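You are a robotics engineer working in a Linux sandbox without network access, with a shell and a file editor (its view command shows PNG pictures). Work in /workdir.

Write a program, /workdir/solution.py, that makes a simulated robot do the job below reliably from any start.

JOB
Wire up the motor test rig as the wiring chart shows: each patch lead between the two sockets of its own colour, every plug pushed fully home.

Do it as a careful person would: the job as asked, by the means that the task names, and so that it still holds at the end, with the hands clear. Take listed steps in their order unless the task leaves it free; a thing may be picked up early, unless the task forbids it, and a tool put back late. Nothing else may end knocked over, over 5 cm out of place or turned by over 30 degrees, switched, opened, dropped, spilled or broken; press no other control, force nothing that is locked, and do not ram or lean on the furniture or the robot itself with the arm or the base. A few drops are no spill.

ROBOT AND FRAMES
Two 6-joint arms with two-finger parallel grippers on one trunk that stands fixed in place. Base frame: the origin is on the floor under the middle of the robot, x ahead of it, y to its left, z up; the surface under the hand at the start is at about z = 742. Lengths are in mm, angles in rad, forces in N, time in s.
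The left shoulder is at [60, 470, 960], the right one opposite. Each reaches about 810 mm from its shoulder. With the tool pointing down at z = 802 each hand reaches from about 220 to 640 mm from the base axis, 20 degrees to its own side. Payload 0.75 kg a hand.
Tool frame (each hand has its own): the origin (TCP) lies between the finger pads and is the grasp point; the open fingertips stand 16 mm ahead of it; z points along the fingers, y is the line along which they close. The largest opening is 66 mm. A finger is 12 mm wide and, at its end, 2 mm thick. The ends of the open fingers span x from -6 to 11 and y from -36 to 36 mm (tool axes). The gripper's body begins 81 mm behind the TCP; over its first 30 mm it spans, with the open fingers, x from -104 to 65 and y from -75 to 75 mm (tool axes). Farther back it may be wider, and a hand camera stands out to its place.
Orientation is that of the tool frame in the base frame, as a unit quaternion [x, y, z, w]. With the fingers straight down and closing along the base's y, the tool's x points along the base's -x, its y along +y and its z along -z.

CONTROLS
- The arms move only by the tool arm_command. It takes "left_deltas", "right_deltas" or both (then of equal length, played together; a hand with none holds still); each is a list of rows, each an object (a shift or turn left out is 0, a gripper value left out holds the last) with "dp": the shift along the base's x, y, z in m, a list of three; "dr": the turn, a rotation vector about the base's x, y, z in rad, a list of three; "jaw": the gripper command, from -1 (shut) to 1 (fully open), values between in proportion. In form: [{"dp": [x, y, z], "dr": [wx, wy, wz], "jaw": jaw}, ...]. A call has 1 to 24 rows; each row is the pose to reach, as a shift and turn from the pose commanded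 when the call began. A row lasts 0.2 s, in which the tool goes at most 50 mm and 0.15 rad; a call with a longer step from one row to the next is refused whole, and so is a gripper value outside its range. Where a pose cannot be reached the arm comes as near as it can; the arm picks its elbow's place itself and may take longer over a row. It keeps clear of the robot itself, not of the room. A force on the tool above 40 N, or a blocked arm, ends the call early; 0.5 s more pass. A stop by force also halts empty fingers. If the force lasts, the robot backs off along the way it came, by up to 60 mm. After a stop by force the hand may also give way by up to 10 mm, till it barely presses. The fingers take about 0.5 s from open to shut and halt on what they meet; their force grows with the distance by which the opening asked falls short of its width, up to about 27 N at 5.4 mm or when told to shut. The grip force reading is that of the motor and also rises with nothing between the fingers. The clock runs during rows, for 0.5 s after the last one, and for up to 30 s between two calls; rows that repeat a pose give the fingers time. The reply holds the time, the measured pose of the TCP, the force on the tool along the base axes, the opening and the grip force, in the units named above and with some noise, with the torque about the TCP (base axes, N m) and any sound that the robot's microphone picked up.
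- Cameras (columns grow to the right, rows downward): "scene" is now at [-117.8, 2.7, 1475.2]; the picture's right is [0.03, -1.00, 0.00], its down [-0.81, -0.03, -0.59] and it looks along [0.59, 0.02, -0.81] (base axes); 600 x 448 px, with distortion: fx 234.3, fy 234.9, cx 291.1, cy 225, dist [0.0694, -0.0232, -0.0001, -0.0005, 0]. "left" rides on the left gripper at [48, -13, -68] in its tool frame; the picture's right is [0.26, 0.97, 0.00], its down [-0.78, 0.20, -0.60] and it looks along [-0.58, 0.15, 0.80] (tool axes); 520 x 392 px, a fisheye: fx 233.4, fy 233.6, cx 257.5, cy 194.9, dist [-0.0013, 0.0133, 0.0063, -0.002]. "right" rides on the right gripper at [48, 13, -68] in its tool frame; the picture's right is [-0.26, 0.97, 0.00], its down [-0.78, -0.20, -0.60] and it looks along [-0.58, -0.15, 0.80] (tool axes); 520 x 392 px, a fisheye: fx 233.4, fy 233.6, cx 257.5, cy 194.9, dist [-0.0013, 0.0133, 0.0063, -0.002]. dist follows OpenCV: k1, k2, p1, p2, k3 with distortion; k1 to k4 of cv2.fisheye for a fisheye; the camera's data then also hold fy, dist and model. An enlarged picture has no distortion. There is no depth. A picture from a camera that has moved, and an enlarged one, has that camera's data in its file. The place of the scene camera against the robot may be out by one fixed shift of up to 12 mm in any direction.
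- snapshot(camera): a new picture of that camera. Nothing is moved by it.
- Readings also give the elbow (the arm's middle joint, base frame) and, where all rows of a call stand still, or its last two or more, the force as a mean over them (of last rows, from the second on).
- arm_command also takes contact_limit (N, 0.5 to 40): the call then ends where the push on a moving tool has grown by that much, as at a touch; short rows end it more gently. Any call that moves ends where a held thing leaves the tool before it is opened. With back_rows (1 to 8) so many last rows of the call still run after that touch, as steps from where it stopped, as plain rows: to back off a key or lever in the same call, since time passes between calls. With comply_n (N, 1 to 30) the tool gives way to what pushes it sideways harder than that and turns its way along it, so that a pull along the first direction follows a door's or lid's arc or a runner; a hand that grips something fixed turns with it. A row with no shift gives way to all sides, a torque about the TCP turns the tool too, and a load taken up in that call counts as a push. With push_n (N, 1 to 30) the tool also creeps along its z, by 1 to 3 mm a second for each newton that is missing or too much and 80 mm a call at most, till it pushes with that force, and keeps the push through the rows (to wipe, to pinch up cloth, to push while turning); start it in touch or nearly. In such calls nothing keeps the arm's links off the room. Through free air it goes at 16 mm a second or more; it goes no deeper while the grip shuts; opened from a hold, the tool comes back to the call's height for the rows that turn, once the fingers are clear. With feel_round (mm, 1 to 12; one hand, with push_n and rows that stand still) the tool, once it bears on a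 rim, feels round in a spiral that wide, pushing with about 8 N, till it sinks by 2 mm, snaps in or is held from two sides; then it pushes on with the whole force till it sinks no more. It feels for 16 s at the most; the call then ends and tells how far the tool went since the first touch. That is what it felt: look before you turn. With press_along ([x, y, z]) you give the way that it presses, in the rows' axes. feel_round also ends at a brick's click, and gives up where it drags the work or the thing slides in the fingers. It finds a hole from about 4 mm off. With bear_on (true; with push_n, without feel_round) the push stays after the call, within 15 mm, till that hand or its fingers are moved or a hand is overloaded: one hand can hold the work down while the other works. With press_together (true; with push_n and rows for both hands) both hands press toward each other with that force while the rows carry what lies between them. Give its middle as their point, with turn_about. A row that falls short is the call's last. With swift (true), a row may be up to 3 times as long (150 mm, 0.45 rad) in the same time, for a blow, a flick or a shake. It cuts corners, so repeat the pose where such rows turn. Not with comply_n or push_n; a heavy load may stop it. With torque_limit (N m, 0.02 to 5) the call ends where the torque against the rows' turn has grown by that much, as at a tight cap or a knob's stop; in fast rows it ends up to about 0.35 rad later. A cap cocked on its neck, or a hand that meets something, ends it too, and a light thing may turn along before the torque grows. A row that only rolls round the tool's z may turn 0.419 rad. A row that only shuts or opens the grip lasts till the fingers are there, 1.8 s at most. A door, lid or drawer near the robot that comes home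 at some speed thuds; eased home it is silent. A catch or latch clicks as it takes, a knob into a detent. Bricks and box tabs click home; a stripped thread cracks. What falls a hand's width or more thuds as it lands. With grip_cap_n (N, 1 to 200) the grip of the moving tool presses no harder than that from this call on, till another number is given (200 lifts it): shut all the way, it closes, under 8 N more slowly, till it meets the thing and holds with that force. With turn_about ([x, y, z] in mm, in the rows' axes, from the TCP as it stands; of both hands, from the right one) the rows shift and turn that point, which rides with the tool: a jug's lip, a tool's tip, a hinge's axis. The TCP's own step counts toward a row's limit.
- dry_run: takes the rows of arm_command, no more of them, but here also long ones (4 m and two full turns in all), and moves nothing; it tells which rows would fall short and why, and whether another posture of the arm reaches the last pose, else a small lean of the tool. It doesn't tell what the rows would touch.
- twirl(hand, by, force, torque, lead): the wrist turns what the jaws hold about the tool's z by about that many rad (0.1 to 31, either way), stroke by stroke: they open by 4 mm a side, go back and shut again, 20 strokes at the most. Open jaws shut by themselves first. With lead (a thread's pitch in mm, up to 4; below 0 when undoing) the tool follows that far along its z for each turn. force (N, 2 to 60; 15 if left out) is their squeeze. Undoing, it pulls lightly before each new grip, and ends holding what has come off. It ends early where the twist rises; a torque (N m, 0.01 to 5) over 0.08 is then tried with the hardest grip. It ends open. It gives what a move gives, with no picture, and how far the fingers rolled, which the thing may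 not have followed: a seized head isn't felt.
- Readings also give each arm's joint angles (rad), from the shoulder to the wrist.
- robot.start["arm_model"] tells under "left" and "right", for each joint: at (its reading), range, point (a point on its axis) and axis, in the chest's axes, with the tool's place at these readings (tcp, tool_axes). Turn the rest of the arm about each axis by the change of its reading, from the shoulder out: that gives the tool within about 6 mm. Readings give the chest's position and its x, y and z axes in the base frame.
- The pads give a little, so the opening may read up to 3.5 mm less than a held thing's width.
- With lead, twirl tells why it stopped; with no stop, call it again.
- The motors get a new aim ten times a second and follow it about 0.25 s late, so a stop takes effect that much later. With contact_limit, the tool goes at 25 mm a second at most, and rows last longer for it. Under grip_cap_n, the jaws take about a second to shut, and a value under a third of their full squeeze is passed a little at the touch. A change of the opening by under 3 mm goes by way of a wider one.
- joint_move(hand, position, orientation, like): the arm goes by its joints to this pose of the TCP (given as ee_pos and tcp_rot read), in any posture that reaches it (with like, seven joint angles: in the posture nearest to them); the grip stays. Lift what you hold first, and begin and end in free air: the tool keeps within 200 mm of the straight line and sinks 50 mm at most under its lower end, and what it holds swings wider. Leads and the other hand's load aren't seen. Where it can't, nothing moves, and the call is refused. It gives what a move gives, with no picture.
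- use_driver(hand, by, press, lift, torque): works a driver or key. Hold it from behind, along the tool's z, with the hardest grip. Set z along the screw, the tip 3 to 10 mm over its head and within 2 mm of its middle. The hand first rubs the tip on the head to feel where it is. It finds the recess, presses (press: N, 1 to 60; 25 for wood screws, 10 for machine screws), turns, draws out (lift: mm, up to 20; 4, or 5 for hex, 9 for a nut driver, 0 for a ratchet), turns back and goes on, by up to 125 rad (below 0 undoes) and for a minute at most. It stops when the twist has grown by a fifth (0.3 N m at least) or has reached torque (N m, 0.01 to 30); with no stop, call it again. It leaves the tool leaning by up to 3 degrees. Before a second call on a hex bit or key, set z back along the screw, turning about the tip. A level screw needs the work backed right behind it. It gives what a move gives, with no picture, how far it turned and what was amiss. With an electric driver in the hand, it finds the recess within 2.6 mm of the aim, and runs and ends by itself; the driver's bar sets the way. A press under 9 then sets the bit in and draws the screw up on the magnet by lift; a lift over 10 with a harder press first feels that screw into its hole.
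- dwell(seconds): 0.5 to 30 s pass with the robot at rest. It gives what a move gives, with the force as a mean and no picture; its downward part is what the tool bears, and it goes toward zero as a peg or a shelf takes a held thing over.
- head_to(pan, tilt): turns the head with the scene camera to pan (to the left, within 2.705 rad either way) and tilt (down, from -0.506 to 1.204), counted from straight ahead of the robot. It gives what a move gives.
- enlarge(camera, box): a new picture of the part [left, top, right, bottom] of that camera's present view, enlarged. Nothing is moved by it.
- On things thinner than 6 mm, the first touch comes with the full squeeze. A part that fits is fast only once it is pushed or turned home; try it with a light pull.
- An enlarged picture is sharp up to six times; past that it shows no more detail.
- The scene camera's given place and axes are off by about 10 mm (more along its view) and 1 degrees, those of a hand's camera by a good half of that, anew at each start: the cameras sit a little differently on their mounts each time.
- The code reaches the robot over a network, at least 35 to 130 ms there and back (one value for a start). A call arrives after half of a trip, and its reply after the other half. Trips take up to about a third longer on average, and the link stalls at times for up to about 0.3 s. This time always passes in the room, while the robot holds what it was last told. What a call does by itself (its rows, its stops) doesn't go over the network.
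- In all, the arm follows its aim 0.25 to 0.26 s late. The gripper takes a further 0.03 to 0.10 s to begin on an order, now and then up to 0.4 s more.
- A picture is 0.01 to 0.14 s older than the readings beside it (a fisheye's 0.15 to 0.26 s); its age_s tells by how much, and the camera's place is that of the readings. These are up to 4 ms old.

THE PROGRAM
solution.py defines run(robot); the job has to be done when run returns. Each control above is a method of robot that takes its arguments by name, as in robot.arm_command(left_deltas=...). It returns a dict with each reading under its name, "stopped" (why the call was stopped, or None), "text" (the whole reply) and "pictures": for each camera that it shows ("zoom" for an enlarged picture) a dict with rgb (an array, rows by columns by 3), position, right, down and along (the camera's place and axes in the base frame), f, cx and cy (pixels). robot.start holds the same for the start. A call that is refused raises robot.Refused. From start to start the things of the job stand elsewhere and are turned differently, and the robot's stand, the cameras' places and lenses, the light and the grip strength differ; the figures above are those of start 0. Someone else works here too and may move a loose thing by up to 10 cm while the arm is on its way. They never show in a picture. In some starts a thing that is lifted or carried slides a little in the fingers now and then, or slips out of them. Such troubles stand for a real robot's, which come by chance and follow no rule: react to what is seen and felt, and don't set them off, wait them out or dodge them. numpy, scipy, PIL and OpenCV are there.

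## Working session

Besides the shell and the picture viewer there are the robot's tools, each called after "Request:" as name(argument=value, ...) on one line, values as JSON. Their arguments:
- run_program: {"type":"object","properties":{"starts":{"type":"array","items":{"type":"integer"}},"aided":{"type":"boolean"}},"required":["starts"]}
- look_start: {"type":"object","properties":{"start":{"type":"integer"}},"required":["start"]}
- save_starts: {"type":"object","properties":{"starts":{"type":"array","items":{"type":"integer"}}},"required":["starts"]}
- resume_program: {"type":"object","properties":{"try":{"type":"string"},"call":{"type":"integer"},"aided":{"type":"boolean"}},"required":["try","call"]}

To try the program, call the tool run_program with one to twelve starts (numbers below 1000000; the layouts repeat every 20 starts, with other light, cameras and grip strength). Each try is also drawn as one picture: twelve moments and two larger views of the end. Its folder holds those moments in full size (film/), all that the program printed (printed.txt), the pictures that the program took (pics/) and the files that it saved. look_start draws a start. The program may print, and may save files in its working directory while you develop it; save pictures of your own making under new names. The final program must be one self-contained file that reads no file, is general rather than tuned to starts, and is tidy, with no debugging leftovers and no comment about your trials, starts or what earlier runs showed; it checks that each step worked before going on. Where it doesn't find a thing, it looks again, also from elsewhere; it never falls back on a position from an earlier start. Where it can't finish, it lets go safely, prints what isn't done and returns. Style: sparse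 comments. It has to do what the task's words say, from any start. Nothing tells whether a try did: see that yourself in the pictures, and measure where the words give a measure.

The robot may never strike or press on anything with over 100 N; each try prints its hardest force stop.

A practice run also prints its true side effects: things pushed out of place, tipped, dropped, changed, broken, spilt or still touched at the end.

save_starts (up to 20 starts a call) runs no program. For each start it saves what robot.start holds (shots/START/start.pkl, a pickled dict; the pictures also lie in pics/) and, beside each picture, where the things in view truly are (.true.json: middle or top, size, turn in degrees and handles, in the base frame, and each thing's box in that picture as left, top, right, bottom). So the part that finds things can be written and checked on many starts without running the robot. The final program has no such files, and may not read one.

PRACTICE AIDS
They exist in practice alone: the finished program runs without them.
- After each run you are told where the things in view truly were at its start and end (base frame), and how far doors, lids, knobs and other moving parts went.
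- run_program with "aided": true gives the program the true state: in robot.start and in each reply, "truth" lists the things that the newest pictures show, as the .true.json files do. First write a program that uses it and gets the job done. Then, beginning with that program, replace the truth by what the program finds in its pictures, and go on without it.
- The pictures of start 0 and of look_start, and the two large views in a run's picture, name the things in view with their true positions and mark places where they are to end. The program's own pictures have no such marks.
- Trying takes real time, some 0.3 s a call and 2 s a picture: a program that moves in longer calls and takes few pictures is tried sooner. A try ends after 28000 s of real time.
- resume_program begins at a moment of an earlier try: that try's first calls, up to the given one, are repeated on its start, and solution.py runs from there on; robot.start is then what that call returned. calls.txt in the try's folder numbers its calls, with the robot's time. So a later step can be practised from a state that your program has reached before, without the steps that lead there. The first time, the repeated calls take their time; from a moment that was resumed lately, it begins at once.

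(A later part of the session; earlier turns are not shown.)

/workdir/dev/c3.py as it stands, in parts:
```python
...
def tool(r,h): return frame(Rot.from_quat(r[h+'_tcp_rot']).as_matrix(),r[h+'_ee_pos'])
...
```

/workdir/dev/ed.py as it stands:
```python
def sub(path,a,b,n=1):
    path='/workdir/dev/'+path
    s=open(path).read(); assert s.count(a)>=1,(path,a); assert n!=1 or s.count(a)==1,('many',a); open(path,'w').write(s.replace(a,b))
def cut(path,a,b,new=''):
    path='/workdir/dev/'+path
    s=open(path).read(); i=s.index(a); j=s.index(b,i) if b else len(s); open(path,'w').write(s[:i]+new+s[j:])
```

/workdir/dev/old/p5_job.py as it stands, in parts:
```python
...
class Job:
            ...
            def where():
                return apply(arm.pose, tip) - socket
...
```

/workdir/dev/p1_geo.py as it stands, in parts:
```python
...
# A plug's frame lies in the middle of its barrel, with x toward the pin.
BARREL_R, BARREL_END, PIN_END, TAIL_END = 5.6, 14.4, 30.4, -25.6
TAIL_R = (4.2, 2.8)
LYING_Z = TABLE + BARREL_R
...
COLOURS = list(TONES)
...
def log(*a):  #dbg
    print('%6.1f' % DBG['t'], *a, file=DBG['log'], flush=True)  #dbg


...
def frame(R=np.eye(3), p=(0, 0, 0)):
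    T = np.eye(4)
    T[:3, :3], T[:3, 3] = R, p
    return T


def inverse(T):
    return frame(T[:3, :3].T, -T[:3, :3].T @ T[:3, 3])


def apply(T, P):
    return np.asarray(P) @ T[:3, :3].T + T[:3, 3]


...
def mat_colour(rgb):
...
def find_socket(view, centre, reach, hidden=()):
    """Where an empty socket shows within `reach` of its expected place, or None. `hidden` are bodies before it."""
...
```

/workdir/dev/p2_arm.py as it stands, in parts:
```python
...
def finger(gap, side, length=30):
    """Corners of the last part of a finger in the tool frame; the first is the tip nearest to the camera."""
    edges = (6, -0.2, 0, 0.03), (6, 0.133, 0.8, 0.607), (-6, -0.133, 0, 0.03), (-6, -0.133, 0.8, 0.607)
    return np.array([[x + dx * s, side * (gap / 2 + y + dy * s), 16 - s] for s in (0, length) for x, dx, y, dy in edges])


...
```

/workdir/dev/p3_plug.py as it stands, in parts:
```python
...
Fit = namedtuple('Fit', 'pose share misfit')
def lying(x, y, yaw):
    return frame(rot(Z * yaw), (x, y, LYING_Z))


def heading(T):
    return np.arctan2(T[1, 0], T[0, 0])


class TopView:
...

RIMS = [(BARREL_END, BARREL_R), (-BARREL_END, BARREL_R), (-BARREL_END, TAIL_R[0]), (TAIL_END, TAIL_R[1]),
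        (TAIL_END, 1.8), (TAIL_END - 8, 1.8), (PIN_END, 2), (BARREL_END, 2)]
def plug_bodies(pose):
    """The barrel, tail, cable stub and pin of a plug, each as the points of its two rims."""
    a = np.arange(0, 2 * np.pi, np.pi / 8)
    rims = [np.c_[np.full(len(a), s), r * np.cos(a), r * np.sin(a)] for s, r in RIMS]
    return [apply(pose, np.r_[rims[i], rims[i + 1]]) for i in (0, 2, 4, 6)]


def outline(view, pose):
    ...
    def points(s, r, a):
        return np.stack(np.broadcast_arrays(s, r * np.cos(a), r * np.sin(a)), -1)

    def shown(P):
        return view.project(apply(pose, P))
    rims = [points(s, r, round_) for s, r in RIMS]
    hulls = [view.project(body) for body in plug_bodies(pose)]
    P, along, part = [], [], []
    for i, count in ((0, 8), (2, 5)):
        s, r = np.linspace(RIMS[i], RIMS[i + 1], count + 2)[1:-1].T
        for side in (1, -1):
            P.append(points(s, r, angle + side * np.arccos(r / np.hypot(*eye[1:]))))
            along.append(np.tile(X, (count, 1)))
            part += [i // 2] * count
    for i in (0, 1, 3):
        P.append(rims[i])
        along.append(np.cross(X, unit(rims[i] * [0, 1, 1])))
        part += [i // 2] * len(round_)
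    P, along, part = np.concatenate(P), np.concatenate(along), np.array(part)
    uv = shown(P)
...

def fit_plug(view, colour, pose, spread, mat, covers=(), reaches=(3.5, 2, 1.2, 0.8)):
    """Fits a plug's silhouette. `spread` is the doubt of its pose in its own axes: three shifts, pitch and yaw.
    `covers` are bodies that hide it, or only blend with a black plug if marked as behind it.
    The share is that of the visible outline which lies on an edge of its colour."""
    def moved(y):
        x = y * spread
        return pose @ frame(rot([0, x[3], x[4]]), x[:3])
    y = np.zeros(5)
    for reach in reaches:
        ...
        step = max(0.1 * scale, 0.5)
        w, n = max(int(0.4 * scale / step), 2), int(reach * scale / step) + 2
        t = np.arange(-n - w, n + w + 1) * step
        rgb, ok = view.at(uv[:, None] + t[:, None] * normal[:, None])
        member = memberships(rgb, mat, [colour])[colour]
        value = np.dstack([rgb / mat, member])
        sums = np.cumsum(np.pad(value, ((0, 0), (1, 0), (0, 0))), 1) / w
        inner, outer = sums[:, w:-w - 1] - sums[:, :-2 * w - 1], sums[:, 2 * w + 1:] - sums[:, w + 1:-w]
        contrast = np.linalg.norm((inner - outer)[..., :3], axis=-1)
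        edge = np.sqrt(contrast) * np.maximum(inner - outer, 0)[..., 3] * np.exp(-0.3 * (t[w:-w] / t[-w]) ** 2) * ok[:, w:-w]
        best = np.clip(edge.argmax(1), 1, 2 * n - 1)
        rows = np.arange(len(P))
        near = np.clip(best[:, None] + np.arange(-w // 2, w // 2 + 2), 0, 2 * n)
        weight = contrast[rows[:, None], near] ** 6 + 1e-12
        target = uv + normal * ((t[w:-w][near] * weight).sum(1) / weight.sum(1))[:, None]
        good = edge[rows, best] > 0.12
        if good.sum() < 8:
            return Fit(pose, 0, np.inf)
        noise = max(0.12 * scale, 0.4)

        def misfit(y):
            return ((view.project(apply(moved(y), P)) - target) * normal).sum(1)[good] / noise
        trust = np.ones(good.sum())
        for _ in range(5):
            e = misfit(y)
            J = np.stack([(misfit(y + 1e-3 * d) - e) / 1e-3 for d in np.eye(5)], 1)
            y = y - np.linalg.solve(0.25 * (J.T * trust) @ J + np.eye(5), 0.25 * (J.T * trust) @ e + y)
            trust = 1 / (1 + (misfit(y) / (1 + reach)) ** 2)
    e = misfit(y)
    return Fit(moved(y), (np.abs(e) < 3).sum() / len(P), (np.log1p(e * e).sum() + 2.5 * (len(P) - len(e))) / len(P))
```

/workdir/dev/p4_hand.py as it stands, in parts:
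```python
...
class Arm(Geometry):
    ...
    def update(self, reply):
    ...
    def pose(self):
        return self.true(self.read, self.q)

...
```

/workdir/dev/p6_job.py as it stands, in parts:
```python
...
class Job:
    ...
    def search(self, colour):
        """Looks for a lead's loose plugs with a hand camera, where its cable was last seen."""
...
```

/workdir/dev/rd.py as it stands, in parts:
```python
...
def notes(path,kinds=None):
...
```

View /workdir/view/b.png

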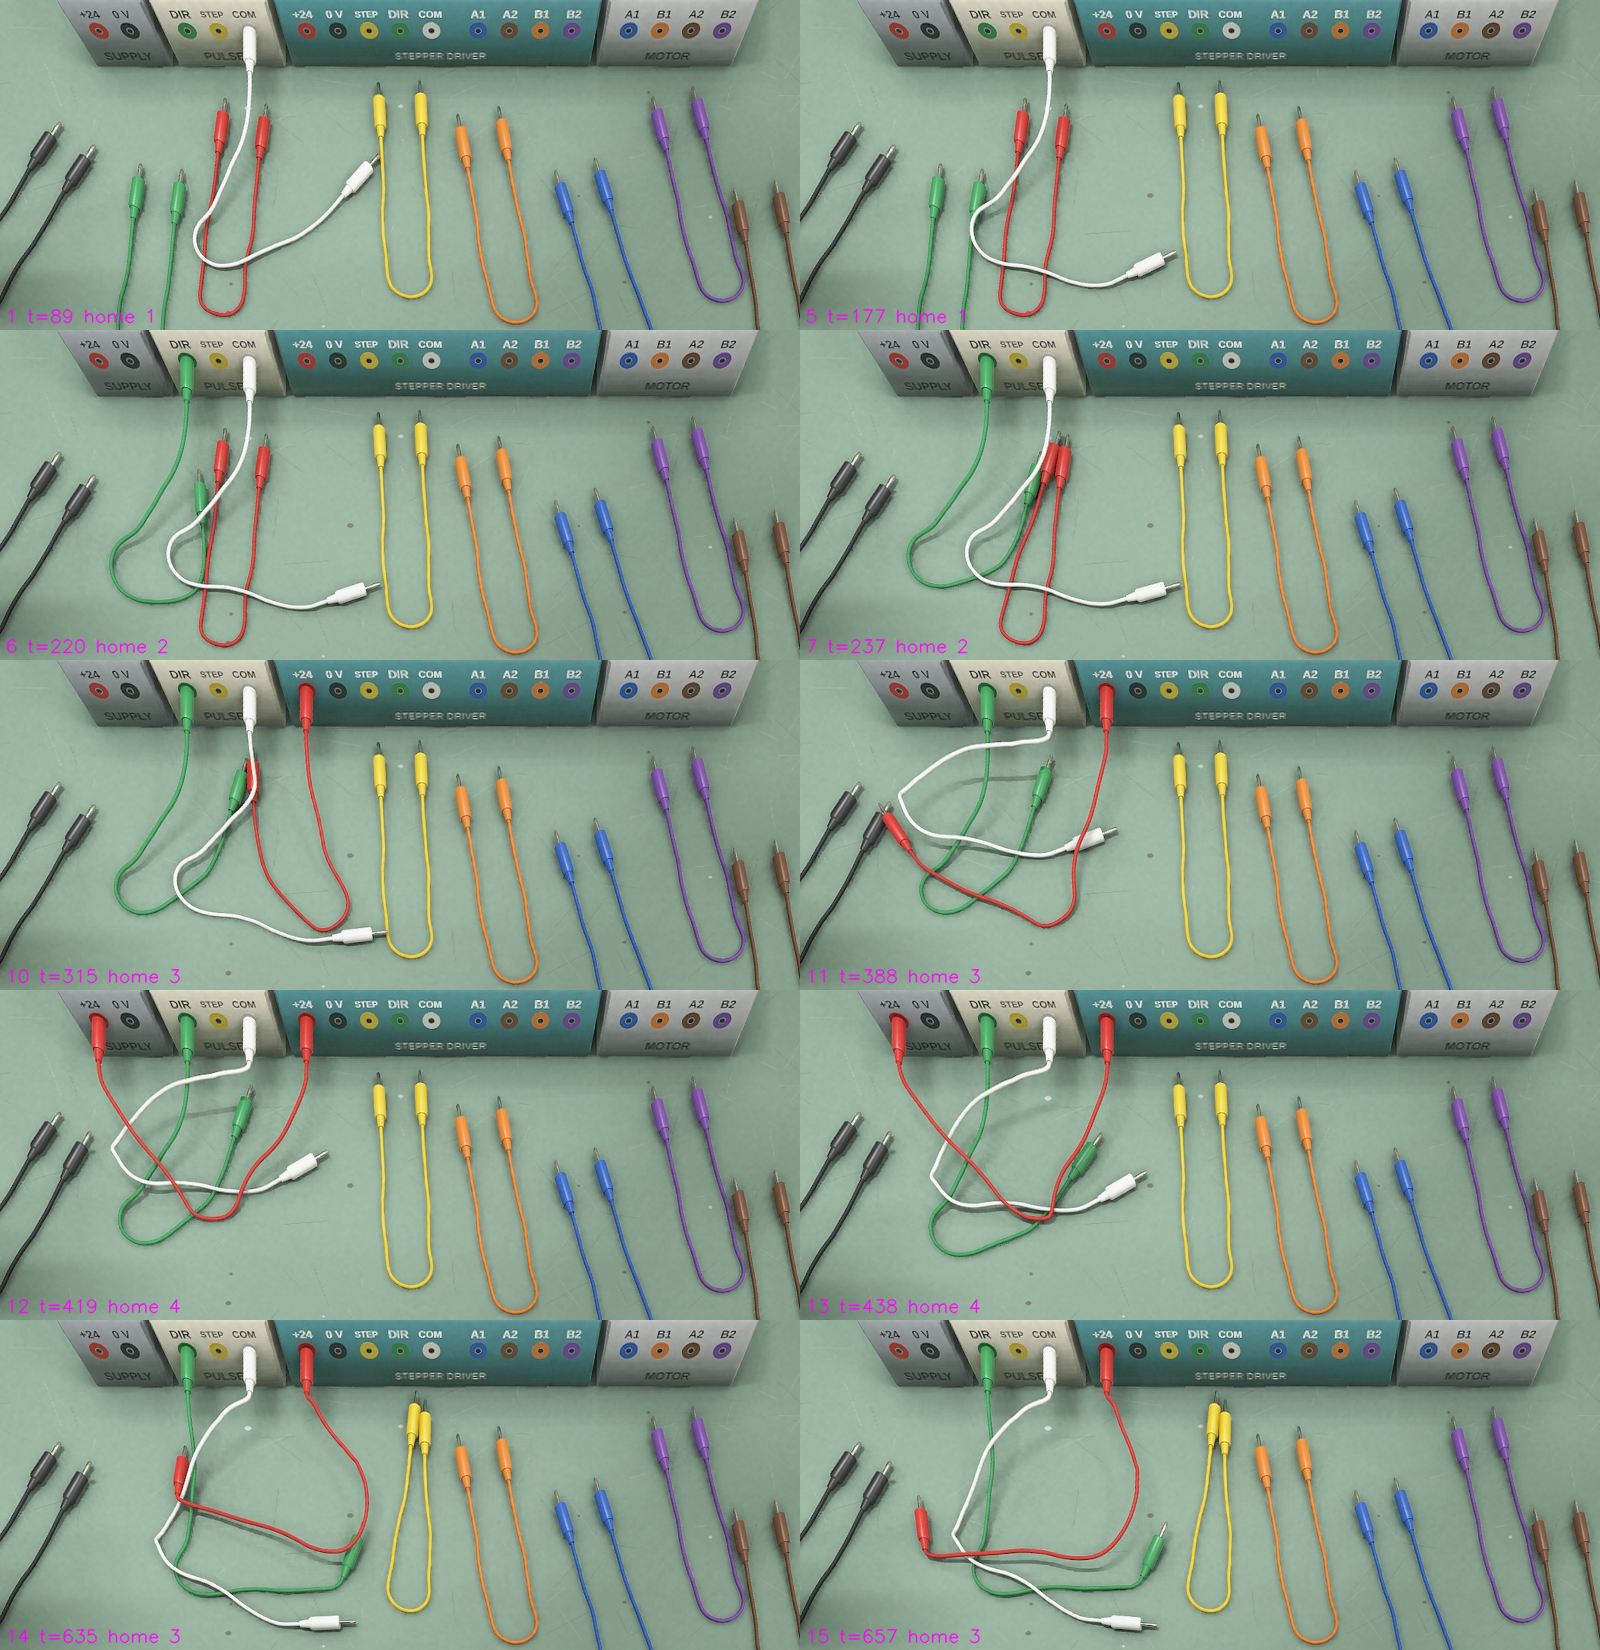

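```bash
cd /workdir && for s in 20 21 25; do grep -B7 "no seat" runs/014_start$s/log.txt | grep -E "== way|hover|room|down miss|shut|held|no seat" | cut -c1-150; done
```

```text
 448.0 == way orange cost 5.5 [ 453.72 -152.24] 15 to 12 -159.0 right 22
 453.3 hover orange share 0.67 h 4.4 shift [-3.55  0.23  4.44] [-1.67  6.37  0.02] q [ 0.81  0.53  1.75 -0.45  0.57  0.85]
 453.3   room [65.76  3.    1.5   5.  ]
 457.0 down miss [ 2.25 -0.21 -0.49] tip z -0.5 [-3.5 -3.5  3.5]
 458.9 shut 9.9 [ 5.54 -0.02 -0.09] [-3.64 -2.59  1.93]
 458.9 no seat
 609.9 == way red cost 3.2 [426.37  73.19] -15 to 5 66.0 left 30
 615.6 hover red share 0.59 h 6.1 shift [-5.51  1.2   6.16] [1.77 6.74 1.07] q [ 0.97  0.58  1.73 -0.69  0.54  1.32]
 615.6   room [53.85  3.    1.5   1.5 ]
 620.0 down miss [ 1.69 -2.45  0.58] tip z 6.4 [-3.5  3.2  4.8]
 622.0 shut 9.8 [ 3.29 -3.4   1.18] [-2.69  3.46  3.19]
 622.0 no seat
 728.5 hover orange share 1.00 h 1.9 shift [-1.51  0.93  1.93] [-4.89  3.01 -2.9 ] q [ 0.81  0.52  1.73  0.01  0.66 -0.27]
 728.5   room [27.45  0.    5.    5.  ]
 732.2 down miss [2.26 3.07 0.25] tip z 0.2 [-2.2 -2.2  1.5]
 734.1 shut 9.9 [2.78 4.48 0.13] [-2.64 -3.49  3.65]
 739.1 held share 0.80 [-1.08 -0.2  -0.04] [-0.04  5.09 -0.41] q [ 0.58  0.5   1.82 -0.32  0.63  0.78]
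 739.1 no seat
 572.5 held share 0.69 [-0.65 -0.37 -0.19] [-0.    1.38 -0.08] q [ 1.01  0.89  1.22 -0.72  0.5   1.72]
 585.4 held share 0.85 [-1.8   0.43 -0.97] [0.   6.43 0.12] q [ 0.99  0.89  1.23 -0.79  0.53  1.8 ]
 585.4 no seat
 636.4 == way orange cost 3.4 [ 418.27 -207.76] -3 to 12 -266.0 right 22
 641.8 hover orange share 0.97 h 2.1 shift [-0.97  0.45  2.19] [ 0.14  2.85 -0.31] q [ 0.84  0.41  1.99 -0.58  0.54  1.33]
 641.8   room [25.95  3.    5.    5.  ]
 645.6 down miss [ 1.92  0.46 -0.14] tip z -0.1 [-3.2 -3.2  3.5]
 647.6 shut 10.0 [3.84 0.54 1.24] [-2.59 -2.57  1.94]
 647.6 no seat
1042.5 == way green cost 10.9 [393.47 185.63] 60 to 8 -131.0 left 30
1049.1 hover green share 0.97 h 2.5 shift [-1.66 -2.74  2.52] [-2.75  1.61  0.61] q [ 0.95  0.68  1.53 -0.49  1.25  2.3 ]
1049.1   room [2.78 0.   5.   5.  ]
1052.9 down miss [-0.24  0.2  -0.58] tip z -0.6 [-1.8 -1.2  8. ]
1055.0 shut 10.0 [ 0.27 -0.22 -0.66] [-0.48 -3.03  6.58]
1055.0 no seat
  88.7 == way white cost 2.0 [390.75 123.89] -41 to 9 49.0 left 22
  94.6 hover white share 0.72 h 6.1 shift [-3.46  2.46  6.16] [ 9.05 10.45  1.28] q [ 0.81  0.45  1.91 -0.12  0.43  0.15]
  94.6   room [15.87  3.    5.    5.  ]
  97.8 down miss [ 1.28 -0.73 -1.23] tip z 4.1 [-2.8  3.6  2.8]
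  99.8 shut 9.8 [ 2.7  -2.14 -0.42] [-2.1   3.38  1.57]
  99.8 no seat
 113.0 == way white cost 2.4 [332.44 134.88] -54 to 9 49.0 left 15
 118.8 hover white share 0.67 h 6.6 shift [-3.19  2.88  6.61] [9.63 7.03 0.28] q [ 0.85  0.38  1.98  0.02  0.55 -0.15]
 118.8   room [37.16  0.    5.    5.  ]
 122.1 down miss [ 1.44 -1.44 -2.74] tip z 3.8 [-2.2  3.3  2.3]
 124.1 shut 10.6 [ 3.88 -4.15 -3.39] [-1.22  2.76  1.87]
 124.1 no seat
 157.4 == way white cost 2.7 [305.29 137.81] -59 to 9 49.0 left 15
 163.4 hover white share 0.72 h 6.7 shift [-2.99  3.25  6.74] [10.34  6.1   0.5 ] q [ 0.88  0.34  2.06  0.05  0.52 -0.24]
 163.4   room [33.38  3.    5.    5.  ]
 166.8 down miss [ 0.12 -2.55 -2.23] tip z 3.9 [-1.9  4.4  1.6]
 168.7 shut 9.6 [-0.3  -7.75 -1.64] [-1.67  2.54  4.3 ]
 168.7 no seat
 244.0 == way red cost 1.6 [435.   222.35] -8 to 5 169.0 left 22
 248.1 hover red share 0.92 h 2.2 shift [-2.42 -0.52  2.17] [ 0.42  2.9  -0.73] q [ 0.68  0.41  1.98 -0.48  0.48  0.9 ]
 248.1   room [45.64  0.    1.5   5.  ]
 252.9 down miss [ 3.94 -0.89  1.96] tip z 2.0 [-3.7  3.4  8.1]
 254.9 shut 9.8 [ 6.3  -1.54  3.05] [-2.23  0.54  1.47]
 254.9 no seat
 377.6 held share 0.71 [-4.46  0.24 -1.9 ] [-0.    1.41  0.03] q [ 0.31  0.36  2.08 -0.31  0.41  0.54]
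 377.6 no seat
 635.4 == way red cost 4.7 [415.22 305.12] -7 to 0 369.0 left 15
 640.3 hover red share 0.87 h 2.2 shift [-1.52 -1.01  2.27] [1.05 7.55 2.79] q [ 0.48  0.31  2.1  -0.22  0.52  0.5 ]
 640.3   room [27.27  3.    5.    1.5 ]
 644.0 down miss [ 0.7  -0.5  -1.59] tip z -1.6 [-3.8  1.6  3.1]
 646.0 shut 10.6 [ 2.63 -0.93 -1.33] [-1.79  0.84  1.54]
 646.0 no seat
```

```bash
cd /workdir && python3 - <<'E'
import re,numpy as np,collections
for run in ('014_start20','014_start21','014_start23','014_start25','013_start0','013_start1','013_start3','013_start5'):
    R=collections.defaultdict(list); hand=None
    for l in open('runs/%s/log.txt'%run):
        if '23' in run and 500<float(l.split()[0])<3700 and hand=='right' and '== ' not in l: continue
        if '== way' in l: hand='left' if 'left' in l else 'right'; col=l.split()[3]
        m=re.search(r'hover (\w+) share ([\d.]+) h (-?[\d.]+)',l)
        if m and float(m[2])>0.5: R[hand].append('%s%.1f'%(m[1][:3],float(m[3])))
    for h in R: print(run[-7:],h[0],' '.join(R[h]))
E
```

```text
start20 l gre2.9 gre2.2 bla-0.6 bla-0.4 yel3.5 yel3.2 whi6.4 red1.9 red6.1 red10.9 whi3.7 whi3.9
start20 r blu3.1 blu3.1 pur3.0 pur2.5 bro1.9 bro2.0 ora4.4 ora2.1 ora1.9 ora1.3
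start21 r whi3.6 whi3.0 bla-1.5 blu3.5 blu2.7 pur3.2 pur1.9 bro2.2 bro2.5 red1.9 ora2.1 ora1.4 ora0.3 yel2.8 gre1.1
start21 l bla0.6 bla-2.1 red4.1 red2.6 yel3.4 gre3.4 red1.1 bla-3.5 gre1.8 gre2.5
start23 l whi4.1 whi5.8 gre2.6 gre3.2 bla-1.1 bla-0.9 red1.4 red5.8 yel1.6 red2.1 red2.3
start23 r whi7.4 blu3.9 blu4.1
start25 l whi4.0 whi6.1 whi6.6 whi6.7 gre6.3 gre2.6 red2.2 gre-0.5 red1.7 red4.6 red3.8 gre2.0 red2.2 red0.6 bla0.5 bla-0.1 yel2.0 yel3.5 gre4.9 whi1.9
start25 r blu4.2 blu3.7 pur3.1 pur3.7 bro3.3 bro3.2 ora2.8 ora3.2Traceback (most recent call last):
  File "<stdin>", line 9, in <module>
TypeError: 'NoneType' object is not subscriptable
```

```bash
cd /workdir && cat > dev/h3.py <<'E'
import sys; sys.path.insert(0,'dev')
from rd import *
import inspect,p3_plug
src=inspect.getsource(fit_plug).replace('def fit_plug','def fit2').replace("    return Fit(moved(y), (np","    OUT.update(P=P[good],e=e*noise/scale,inner=inner[rows,best][good],outer=outer[rows,best][good],scale=scale,normal=normal[good],J=J*noise/scale/spread)\n    return Fit(moved(y), (np")
OUT={}; exec(src)
R=[]
for run in ('014_start20','014_start21','014_start23','014_start25','013_start0','013_start1','013_start3','013_start5'):
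    for k,t,d in notes('runs/'+run,('hover',)):
        if '23' in run and t>500 and d['hand']=='right': continue
        v=d['view']; s=d['seen']; ray=v.T[:3,3]-s[:3,3]; h=s[2,3]-LYING_Z
        if h>8: continue
        g=lying(*(s[:3,3]-ray*h/ray[2])[:2],heading(s)); mat=mat_colour(v.rgb)
        f=fit2(v,d['colour'],g,np.array([4,4,0.01,0.0005,0.08]),mat,[(apply(v.tool,finger(d['gap'],sd)),False) for sd in (1,-1)],(2,1.5,1))
        if f.share<0.7: continue
        R.append(dict(OUT,run=run,colour=d['colour'],hand=d['hand'],share=f.share,h=h))
pickle.dump(R,open('dev/h3.pkl','wb')); print(len(R))
def parts(P):
    x=P[:,0].round(1); r=np.hypot(P[:,1],P[:,2])
    return np.where(x==14.4,0,np.where(x==-14.4,2,np.where(x==-25.6,4,np.where(x>-14.4,1,3))))
print('outward residual mm: front rim, barrel side, rear rim, tail side, tail rim')
for c in COLOURS:
    S=[r for r in R if r['colour']==c]
    p=np.concatenate([parts(r['P']) for r in S]); e=-np.concatenate([r['e'] for r in S]); L=np.concatenate([np.log(r['inner'][:,:3].mean(1)/r['outer'][:,:3].mean(1)) for r in S])
    print(c.ljust(7),len(S),np.array([np.median(e[p==i]) for i in range(5)]),'contrast',np.array([np.median(L[p==i]) for i in range(5)]),'scale %.1f'%np.mean([r['scale'] for r in S]))
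E
python3 dev/h3.py
```

```text
56
outward residual mm: front rim, barrel side, rear rim, tail side, tail rim
red     12 [-0.09  0.31 -0.03 -0.01 -0.05] contrast [-0.18 -0.05 -0.11  0.15 -0.3 ] scale 4.0
green   10 [-0.    0.31 -0.01 -0.01 -0.02] contrast [-0.19 -0.08 -0.06  0.12 -0.24] scale 4.1
yellow  5 [-0.01  0.39  0.07  0.04 -0.03] contrast [0.28 0.39 0.33 0.52 0.26] scale 4.0
orange  5 [-0.08  0.31 -0.03 -0.02 -0.05] contrast [ 0.06  0.11 -0.01  0.34  0.04] scale 4.0
blue    2 [0.13 0.39 0.05 0.09 0.06] contrast [-0.09  0.05  0.08  0.22 -0.08] scale 4.1
purple  8 [0.05 0.39 0.07 0.05 0.01] contrast [-0.07  0.1   0.04  0.29 -0.18] scale 4.2
brown   6 [ 0.03  0.32 -0.04  0.08 -0.03] contrast [-0.24 -0.1  -0.18  0.07 -0.3 ] scale 4.0
black   8 [-0.17  0.08 -0.41 -0.17 -0.06] contrast [-0.52 -0.29 -0.44 -0.31 -0.75] scale 4.0Traceback (most recent call last):
  File "/workdir/dev/h3.py", line 23, in <module>
    p=np.concatenate([parts(r['P']) for r in S]); e=-np.concatenate([r['e'] for r in S]); L=np.concatenate([np.log(r['inner'][:,:3].mean(1)/r['outer'][:,:3].mean(1)) for r in S])
ValueError: need at least one array to concatenate
```

```bash
cd /workdir && python3 - <<'E'
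import sys; sys.path.insert(0,'dev')
from ed import *
sub('p1_geo.py','BARREL_R, BARREL_END, PIN_END, TAIL_END = 5.6,','BARREL_R, BARREL_END, PIN_END, TAIL_END = 5.95,')
sub('p3_plug.py','RIMS = [(BARREL_END, BARREL_R), (-BARREL_END, BARREL_R), ','CHAMFER = 0.35\nRIMS = [(BARREL_END, BARREL_R - CHAMFER), (-BARREL_END, BARREL_R - CHAMFER), ')
sub('p3_plug.py','''    for i, count in ((0, 8), (2, 5)):
        s, r = np.linspace(RIMS[i], RIMS[i + 1], count + 2)[1:-1].T
        for side in (1, -1):
            P.append(points(s, r, angle + side * np.arccos(r / np.hypot(*eye[1:]))))''','''    for i, count, swell in ((0, 8, CHAMFER), (2, 5, 0)):
        s, r = (np.linspace(RIMS[i], RIMS[i + 1], count + 2)[1:-1] + [0, swell]).T
        for side in (1, -1):
            P.append(points(s, r, angle + side * np.arccos(np.minimum(r / np.hypot(*eye[1:]), 1))))''')
E
sed -i 's/if f.share<0.7: continue/if f.share<(0.5 if d["colour"]=="white" else 0.7): continue/' dev/h3.py; python3 dev/h3.py
cat > dev/h4.py <<'E'
import sys; sys.path.insert(0,'dev')
from rd import *
import collections
R=collections.defaultdict(list)
for run in ('014_start20','014_start21','014_start23','014_start25','013_start0','013_start1','013_start3','013_start5'):
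    for k,t,d in notes('runs/'+run,('hover',)):
        if '23' in run and t>500 and d['hand']=='right': continue
        v=d['view']; mat=mat_colour(v.rgb)
        f=fit_plug(v,d['colour'],d['plug'],np.array([4,4,2,0.04,0.08]),mat,[(apply(v.tool,finger(d['gap'],sd)),sd==(1 if d['hand']=='left' else -1)) for sd in (1,-1)],(5,3,1.5,0.8))
        R[d['colour']].append((f.share,f.pose[2,3]-LYING_Z,np.degrees(np.arcsin(f.pose[2,0]))))
for c,r in R.items():
    r=np.array(r); r=r[r[:,0]>0.5]; print(c,'share %.2f'%np.median(r[:,0]),'pitch %.1f'%np.median(r[:,2]),np.sort(r[:,1]).round(1))
E
python3 dev/h4.py
```

```text
77
outward residual mm: front rim, barrel side, rear rim, tail side, tail rim
red     15 [-0.17 -0.08 -0.03 -0.02 -0.07] contrast [-0.17 -0.02 -0.09  0.16 -0.28] scale 3.9
green   11 [-0.07 -0.06 -0.02 -0.01 -0.05] contrast [-0.2  -0.07 -0.06  0.13 -0.23] scale 4.1
yellow  7 [-0.06 -0.    0.06  0.03 -0.06] contrast [0.27 0.34 0.29 0.49 0.18] scale 4.0
orange  5 [-0.17 -0.07 -0.01 -0.03 -0.06] contrast [0.06 0.1  0.01 0.34 0.04] scale 4.1
blue    8 [ 0.05  0.07  0.14  0.07 -0.02] contrast [-0.03  0.05  0.09  0.17 -0.11] scale 3.9
purple  10 [-0.04  0.02  0.03  0.03 -0.05] contrast [-0.03  0.09  0.08  0.23 -0.11] scale 4.0
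brown   6 [-0.02 -0.05 -0.04  0.06 -0.03] contrast [-0.23 -0.1  -0.18  0.08 -0.3 ] scale 4.0
black   2 [-0.16 -0.28 -0.31 -0.14 -0.06] contrast [-0.52 -0.28 -0.49 -0.39 -0.83] scale 3.9
white   13 [-0.1  -0.    0.   -0.01 -0.16] contrast [0.47 0.55 0.52 0.66 0.37] scale 4.0
green share 0.93 pitch -0.2 [-1.7 -1.6 -0.9 -0.5 -0.5 -0.2 -0.1 -0.1  0.   0.1  0.3  0.8  2.2]
black share 0.82 pitch 1.7 [-5.7 -4.7 -4.5 -4.  -3.7 -3.4 -3.2 -3.  -3.  -3.  -2.8 -2.6 -2.5]
blue share 0.96 pitch -1.6 [0.5 0.6 0.7 0.9 1.3 1.5 1.6 2.2]
purple share 0.95 pitch -0.8 [-0.4 -0.2  0.   0.2  0.4  0.4  0.9  1.1  1.6  1.8]
brown share 0.94 pitch -0.5 [-0.5 -0.5 -0.1  0.3  0.5  0.6]
orange share 0.94 pitch -1.0 [-2.4 -1.9 -1.7 -1.2 -0.8 -0.6 -0.2 -0.   0.6]
yellow share 0.91 pitch -1.0 [0.1 0.2 0.2 0.2 0.6 0.9 0.9]
white share 0.79 pitch -2.6 [-1.1 -0.8 -0.7 -0.7 -0.5 -0.2  0.5  0.6  0.8  0.8  0.9  1.1  1.7]
red share 0.92 pitch -0.8 [-1.7 -1.3 -1.3 -0.9 -0.8 -0.8 -0.6 -0.6 -0.5 -0.5 -0.4 -0.3 -0.2 -0.2 -0.1 -0.1  0.   0.1  0.5  2.5  6.8]
```

```bash
cd /workdir && python3 - <<'E'
import sys; sys.path.insert(0,'dev')
from ed import *
sub('p3_plug.py',"target = uv + normal * ((t[w:-w][near] * weight).sum(1) / weight.sum(1))[:, None]","target = uv + normal * ((t[w:-w][near] * weight).sum(1) / weight.sum(1) + (colour == 'black'))[:, None]")
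E
cat > dev/h5.py <<'E'
import sys; sys.path.insert(0,'dev')
from rd import *
import collections
R=collections.defaultdict(list); DATA=[]
for run in sys.argv[1:]:
    for k,t,d in notes('runs/'+run,('held','entry','socket')):
        if k=='held': H=d; continue
        if k=='socket': S=d['socket']; continue
        if '23' in run and t>380 and d['hand']=='right': continue
        v=H['view']; side=1 if d['hand']=='left' else -1
        cov=[(apply(v.tool,finger(H['gap'],sd)),sd==side) for sd in (1,-1)]
        g=H['seen'].copy(); loc=inverse(v.tool)@g; loc[1,3]=0
        f=fit_plug(v,H['colour'],v.tool@H['held']@frame(p=(inverse(H['held'])@loc)[:3,3]*[1,0,1]),np.array([2.5,0.3,1.5,0.08,0.008]),H['mat'],cov)
        held=inverse(v.tool)@f.pose
        s=find_socket(v,S,6,[apply(v.tool,finger(H['gap'],sd,48)) for sd in (1,-1)]+plug_bodies(f.pose))
        if s is None: continue
        old=apply(d['tool']@d['held'],PIN_END*X)-d['socket']; new=apply(d['tool']@held,PIN_END*X)-s
        fix=new-old
        DATA.append(dict(run=run,t=t,colour=H['colour'],hand=d['hand'],snapped=d['snapped'],new=new,old=old,trace=[p+fix for p in d['trace']],share=f.share,y=held[1,3]))
pickle.dump(DATA,open('dev/h5.pkl','wb'))
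D=[d for d in DATA if d['snapped']]
for key in ('colour','hand','run'):
    for c in sorted({d[key] for d in D}):
        S=[d for d in D if d[key]==c]; o=np.array([d['old'] for d in S]); n=np.array([d['new'] for d in S])
        print(c.ljust(12),len(S),'old',np.median(o,0),o.std(0),'new',np.median(n,0),n.std(0),'share %.2f y %.2f'%(np.median([d['share'] for d in S]),np.median([d['y'] for d in S])))
print('failed:')
for d in DATA:
    if not d['snapped']: print(d['run'],round(d['t']),d['colour'],d['hand'],*[p.round(1) for p in d['trace'][1:]])
E
python3 dev/h5.py 014_start20 014_start21 014_start23 014_start25
```

```text
black        9 old [17.7   0.63  0.72] [0.7  0.56 0.85] new [16.74  0.39  0.91] [0.68 0.58 0.79] share 0.80 y 0.09
blue         7 old [15.98  0.32  0.54] [0.84 0.34 0.8 ] new [16.36  0.36 -0.23] [0.51 0.28 0.8 ] share 0.94 y -0.21
brown        6 old [16.26  0.22  0.41] [0.94 0.27 0.53] new [16.65  0.48  0.15] [0.74 0.3  0.51] share 0.91 y -0.24
green        8 old [16.36  0.23  0.81] [0.49 0.21 0.22] new [16.86 -0.07  0.86] [0.4  0.34 0.23] share 0.95 y 0.01
orange       6 old [16.35  0.1   0.45] [0.76 0.45 0.7 ] new [16.52  0.45 -0.24] [0.52 0.54 0.73] share 0.89 y -0.32
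purple       6 old [15.76  0.28  0.38] [0.41 0.32 0.22] new [16.27  0.28  0.13] [0.38 0.42 0.22] share 0.93 y -0.16
red          9 old [16.55 -0.04  1.06] [1.24 0.43 0.96] new [16.83 -0.33  0.88] [1.15 0.44 1.23] share 0.90 y 0.01
white        8 old [15.51  0.03  0.93] [1.2  0.4  0.53] new [15.36  0.09  1.19] [1.79 0.55 0.73] share 0.55 y -0.13
yellow       7 old [16.24 -0.14  0.42] [0.83 0.54 0.89] new [16.77 -0.59  0.51] [0.6  0.42 1.01] share 0.95 y -0.09
left         34 old [16.56  0.01  0.81] [1.18 0.5  0.82] new [16.77 -0.29  0.88] [0.9  0.54 0.89] share 0.87 y -0.01
right        32 old [15.87  0.28  0.56] [0.95 0.37 0.64] new [16.33  0.4   0.17] [1.1  0.37 0.73] share 0.92 y -0.22
014_start20  18 old [16.38  0.22  0.4 ] [1.02 0.45 0.87] new [16.74  0.22  0.28] [0.83 0.52 1.06] share 0.93 y -0.13
014_start21  20 old [16.29  0.08  1.06] [1.26 0.48 0.82] new [16.73  0.22  0.81] [1.45 0.52 0.97] share 0.92 y -0.37
014_start23  10 old [16.36 -0.1   1.31] [1.22 0.57 0.44] new [16.62 -0.39  0.89] [0.81 0.69 0.69] share 0.81 y 0.15
014_start25  18 old [16.25  0.39  0.71] [0.97 0.25 0.59] new [16.45  0.31  0.61] [0.68 0.48 0.73] share 0.90 y -0.12
failed:
014_start20 114 green left [-3.8 -0.1 -1.4] [ 1.6 -3.1 -1.1] [ 3.1 -0.5 -0.5]
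014_start21 84 white right [-5.9 -4.  -3.7] [-1.  -2.3 -4.4] [-1.2 -1.9 -3.5]
014_start21 97 white right [-2.8 -4.  -3.9] [-1.4 -1.9 -6.8] [-1.5 -4.8 -4.5]
014_start21 219 black left [-3.2  1.2  1.9] [2.7 0.2 1.3] [15.1 -0.1  3. ]
014_start21 297 blue right [-3.2 -4.4 -3.8] [-0.1 -2.9 -7.6] [-0.3 -2.4 -6. ]
014_start21 376 purple right [-3.2 -4.1 -4.3] [ 1.  -3.1 -6.2] [ 0.3 -2.9 -4.1]
014_start21 570 red left [-9.3  1.7 -3.7] [-2.3  2.2 -7.7] [-2.2  1.9 -7.3]
014_start21 718 orange right [-3.8 -0.3 -1.2] [ 0.9  0.1 -0.9] [ 0.9  0.5 -0.9]
014_start21 977 black left [-5.5  0.4 -0.9] [ 1.   0.3 -3.2] [ 0.7  0.1 -1.5]
014_start21 1022 green left [-2.4 -1.6  3.4] [ 1.2 -3.1  0.7] [ 1.  -2.9  0.5]
014_start23 283 black left [-5.4  0.3  0.1] [ 2.2  0.1 -0.7] [15.7 -0.   2.2]
014_start23 2607 yellow left [-8.  -2.   0.5] [-7.7 -5.  -3.6] [-8.  -1.2 -0.7]
014_start23 2618 yellow left [-17.2   1.1  12.4] [-17.2  -0.8   8.9] [-17.4   3.1  10.6]
014_start23 2641 yellow left [ 2.7 -1.9  7.7] [ 2.9 -4.4  4.4] [ 2.8 -0.8 10.3]
014_start25 201 green left [-4.4  0.6 -3. ] [ 0.4  0.9 -4.4] [-0.   1.5 -1.7]
014_start25 352 red left [-1.3 -0.7 -2.2] [ 4.   0.5 -3.7] [24.2 -0.7  3.1]
014_start25 372 red left [-4.   2.  -0.1] [ 3.8  0.4 -0.2] [19.1  0.4  2.5]
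014_start25 683 red left [-5.4 -1.  -1.3] [ 4.1  0.2 -0.8] [15.3 -0.1  0.2]
```

```bash
cd /workdir && cat > dev/h6.py <<'E'
import sys; sys.path.insert(0,'dev')
from rd import *
B=[]
for run in sys.argv[1:]:
    for k,t,d in notes('runs/'+run,('held','entry','socket')):
        if k=='held': H=d; continue
        if k=='socket': S=d['socket']; continue
        if '23' in run and t>380 and d['hand']=='right': continue
        side=1 if d['hand']=='left' else -1
        if np.abs(d['trace'][1][1:]).max()<4: B.append((side,*(d['trace'][1][1:]-d['off']),d['trace'][1][0]))
        if H['colour']!='white' or not d['snapped']: continue
        v=H['view']
        cov=[(apply(v.tool,finger(H['gap'],sd)),sd==side) for sd in (1,-1)]
        out=[]
        for g in (1,0.8,0.65,0.5):
            f=min((fit_plug(v,H['colour'],v.tool@H['held']@frame(p=(x,0,0)),np.array([2.5,0.3,1.5,0.08,0.008]),H['mat']*g,cov) for x in (0,4,-4)),key=lambda f:f.misfit)
            held=inverse(v.tool)@f.pose
            out.append('%.2f %s'%(f.share,(apply(d['tool']@held,PIN_END*X)-d['socket']).round(1)))
        print(run[-7:],round(t),*out,sep=' | ')
B=np.array(B)
for s in (1,-1): print(s,B[B[:,0]==s,1:].mean(0),B[B[:,0]==s,1:].std(0))
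E
python3 dev/h6.py 014_start20 014_start21 014_start23 014_start25
```

```text
start20 | 832 | 0.86 [16.5 -0.5  0.6] | 0.91 [17.  -0.5  0.5] | 0.86 [16.4 -0.5  0.4] | 0.74 [16.4 -0.5  0.2]
start20 | 894 | 0.53 [18.   0.4  0.3] | 0.69 [18.2  0.4  0.3] | 0.80 [17.2  0.4  0.5] | 0.89 [16.3  0.5  0.7]
start21 | 111 | 0.53 [13.8  0.2  2.2] | 0.61 [14.9  0.1  1.9] | 0.81 [15.3 -0.   1.7] | 0.95 [15.2  0.1  1.8]
start21 | 146 | 0.27 [12.1  0.4  2. ] | 0.78 [16.4  1.1 -0.6] | 0.93 [16.6  1.  -0.6] | 0.91 [15.8  1.  -0.3]
start23 | 90 | 0.63 [15.8 -0.8  1.9] | 0.88 [16.2 -0.8  1.9] | 0.96 [16.2 -0.9  2. ] | 0.88 [15.9 -0.9  2. ]
start23 | 150 | 0.64 [15.7  0.7  1.1] | 0.80 [16.   0.7  1. ] | 0.84 [15.8  0.7  1. ] | 0.93 [15.1  0.9  1.3]
start25 | 83 | 0.56 [16.  -0.1  0.5] | 0.77 [15.9 -0.1  0.6] | 0.87 [15.2 -0.2  0.7] | 0.93 [16.2 -0.1  0.6]
start25 | 1200 | 0.43 [16.7  0.   1.7] | 0.54 [14.7 -0.1  1.9] | 0.72 [15.2 -0.2  1.8] | 0.90 [15.  -0.2  1.9]
1 [ 0.1  -0.45 -4.43] [1.28 1.08 1.64]
-1 [-0.44 -0.55 -4.16] [1.1  1.05 0.85]
```

```bash
cd /workdir && awk '$1>=200 && $1<=262' runs/014_start21/log.txt | cut -c1-190 | head -40; echo; awk '$1>=270 && $1<=303' runs/014_start23/log.txt | cut -c1-190 | head -30;  echo; awk '$1>=670 && $1<=694' runs/014_start25/log.txt | cut -c1-190 | head -20
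```

```text
 200.4 shut 10.0 [3.39 0.94 0.63] [-2.59  1.57  2.44]
 205.4 held share 0.86 [ 3.09  0.18 -0.6 ] [-0.   -0.57 -0.09] q [ 1.    0.99  0.98 -0.42  0.66  1.45]
 205.4 socket [ 0.    1.17 -0.06] [0.83 0.67]
 210.9 entry [-7.94  1.04  1.12] [-2.04  1.09  1.41] [3.87 0.05 0.82] [-7.   6.9  1.2]
 213.0   press 11 5.9 [10.16 -0.14  2.92] [ 0.15 -1.26 -0.66] [-10.22  -0.57  -2.55] 
 214.6   press 16 12.2 [13.99 -1.32  2.95] [ 0.25 -1.   -0.56] [-26.37  11.87   3.4 ] 
 214.6 STOP stopped in row 3 (left hand): the arm was blocked; the commanded pose is now the measured one
 215.8   press 21 16.0 [16.07 -0.05  2.5 ] [ 0.54 -1.26 -0.68] [-2.4  3.8 -0.7] 
 215.8 STOP stopped in row 8 (left hand): the arm was blocked; the commanded pose is now the measured one
 217.8   press 26 16.0 [16.33 -0.27  2.49] [ 0.5  -0.88 -0.64] [-3.1  4.  -1.4] 
 219.1   press 0 16.0 [16.23 -0.56  2.18] [0.14 0.24 0.38] [-13.8  17.5  -1.9] 
 219.1 STOP stopped in row 5 (left hand): the force on the tool passed its limit at 40 N (the readings are from after the stop); the commanded pose is now the measured one
 220.6   press -12 -3.0 [14.01  1.55  3.84] [-1.11 -0.79  0.85] [-3.8  6.8 -1.6] 
 220.6 STOP stopped in row 4 (left hand): the force on the tool passed its limit at 40 N (the readings are from after the stop); the commanded pose is now the measured one
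 221.9 STOP stopped in row 4 (left hand): the force on the tool passed its limit at 40 N (the readings are from after the stop); the commanded pose is now the measured one
 223.3 lost 10.0
 223.3 put down (array([400.  , -68.35]), np.float64(0.0))
 236.9 look red 2 [1.99 1.53]
 236.9 look green 2 []
 236.9 look yellow 2 [1.97 1.48]
 236.9 stands 9:-0.4 4:-0.1 1:-0.4 proud []
 236.9 order ['black', 'blue', 'purple', 'brown', 'red', 'orange', 'yellow', 'green']
 236.9 == way black cost 0.6 [411.49 -70.  ] -40 to 6 -71.0 right 30
 243.5 hover black share 0.71 h -1.5 shift [ 1.6  -3.57 -1.45] [0.7  0.82 0.52] q [ 1.12  0.93  1.05 -0.55  1.31  1.97]
 243.5   room [4.26 0.   5.   5.  ]
 245.4   settle [-0.91  0.74 -0.83]
 247.4 down miss [ 0.89 -0.47  0.06] tip z 0.1 [-3.8 -5.   6.3]
 249.5 shut 10.7 [ 1.58 -0.98  0.05] [-2.15 -1.28  3.72]
 253.9 held share 0.86 [ 0.9  -0.62  0.46] [-0.    3.38  0.21] q [ 0.98  0.8   1.32 -0.65  0.78  1.35]
 253.9 socket None [0 0]
 259.8 entry [-14.87  -0.06  -1.07] [-4.51  0.02 -0.94] [3.87 0.12 0.01] [-3.7 -5.7  0.6]
 261.9   press 11 5.9 [11.94  0.62  0.37] [ 0.03 -0.66  0.83] [-10.67  -2.24  -1.22] 

 274.8 entry [-12.62   0.16  -0.28] [-4.3   0.31 -0.35] [ 3.34  0.18 -1.15] [-6.   7.7  1.8]
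 276.8   press 11 5.3 [ 9.74 -0.9   0.56] [-0.26 -0.48 -0.65] [  1.48 -14.02  -7.94] 
 278.3   press 16 11.7 [13.83 -1.12  2.16] [ 0.2  -0.63 -0.84] [-25.94   9.17   1.83] 
 278.3 STOP stopped in row 4 (left hand): the arm was blocked; the commanded pose is now the measured one
 279.6   press 21 15.8 [14.63 -0.03  2.16] [ 0.58 -0.51 -0.86] [-30.9   11.51   1.79] 
 279.6 STOP stopped in row 8 (left hand): the arm was blocked; the commanded pose is now the measured one
 281.7   press 26 16.0 [16.85 -0.02  1.81] [ 0.58 -0.41 -0.02] [-3.6  4.9 -0.3] 
 282.9   press 0 16.0 [16.85 -0.28  1.42] [-0.09  0.19  0.2 ] [ 1.6 -3.4 -7.1] 
 282.9 STOP stopped in row 6 (left hand): the force on the tool passed its limit at 40 N (the readings are from after the stop); the commanded pose is now the measured one
 284.4   press -12 -3.0 [14.56  1.73  3.48] [-1.74 -0.68  0.89] [-0.2 -0.8 -3.9] 
 284.4 STOP stopped in row 4 (left hand): the force on the tool passed its limit at 40 N (the readings are from after the stop); the commanded pose is now the measured one
 287.4 held share 0.89 [-0.45  0.25 -1.31] [-0.   12.96 -0.73] q [ 0.96  0.85  1.17 -0.45  0.68  1.44]
 287.4 socket None [0 0]
 289.4 held share 0.75 [ 2.45  0.26 -1.  ] [ 0.   -0.94 -0.53] q [ 1.03  0.92  1.18 -0.85  0.78  1.79]
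 289.4 socket [0.   0.25 0.34] [0.8  0.64]
 294.7 entry [-13.06   1.89  -0.81] [-4.2   1.45 -0.66] [ 2.5   0.74 -1.01] [-5.5  6.9  2.5]
 296.6   press 11 4.5 [ 6.05 -0.89 -0.76] [ 0.2   0.22 -0.35] [-14.95   6.63  -3.41] 
 298.2   press 16 8.0 [14.04 -0.88  0.89] [-0.14 -0.68 -0.53] [-14.04   0.65  -2.64] 
 298.2 STOP stopped in row 4 (left hand): the arm was blocked; the commanded pose is now the measured one
 299.6   press 21 16.0 [20.02 -0.27  0.74] [ 0.47 -1.07 -1.  ] [-22.8    5.46  -1.74] SNAP
 300.7   press 0 16.0 [19.52  0.12  1.13] [-0.52  0.02  0.17] [  3.4   1.6 -12.8] SNAP

 670.8 held share 0.80 [-0.4  -0.03  0.1 ] [-0.    0.05  0.53] q [ 0.29  0.44  1.9  -0.1   0.69  0.34]
 670.8 socket [0.   0.24 0.2 ] [0.82 0.62]
 676.1 entry [-13.17  -0.82  -1.83] [-5.71 -0.71 -1.41] [ 3.82  0.57 -0.9 ] [-5.3  0.2  0.1]
 678.1   press 11 5.8 [11.63  0.08 -0.36] [ 0.15 -0.49 -0.48] [-13.77   0.64  -2.63] 
 679.7   press 16 13.6 [15.58 -0.05 -0.47] [-0.03 -0.25  0.05] [-28.01   1.39   1.55] 
 681.2   press 21 16.0 [15.86 -0.14 -0.74] [ 0.08 -0.13  0.06] [-38.32   1.64   5.97] 
 681.2 STOP stopped in row 1 (left hand): the force on the tool passed its limit at 40 N (the readings are from after the stop); the commanded pose is now the measured one
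 682.0   press 26 16.0 [15.26  0.22 -0.37] [-0.05 -0.02  0.27] [-1.9 -0.1  4.4] 
 683.2   press 0 15.3 [15.02 -0.09 -0.19] [-0.04  0.2   0.04] [ -4.5   0.8 -12.3] 
 685.0   press -12 -3.0 [6.36 0.63 6.14] [-0.34 -1.52  0.31] [ 25.5  -3.3 -10.7] 
 686.9 STOP stopped in row 5 (left hand): the held thing left the tool; the commanded pose is now the measured one
 688.5 lost 0.0
 693.1 FOUND IN 0 0.9761904761904762
 693.1 stands 4:0.1 2:0.3 5:1.6 proud [0, 5]
 693.1 order ['black', 'blue', 'purple', 'brown', 'orange', 'yellow', 'green', 'white']
 693.1 == way black cost 2.5 [420.4 444.6] -32 to 1 339.0 left 15
```

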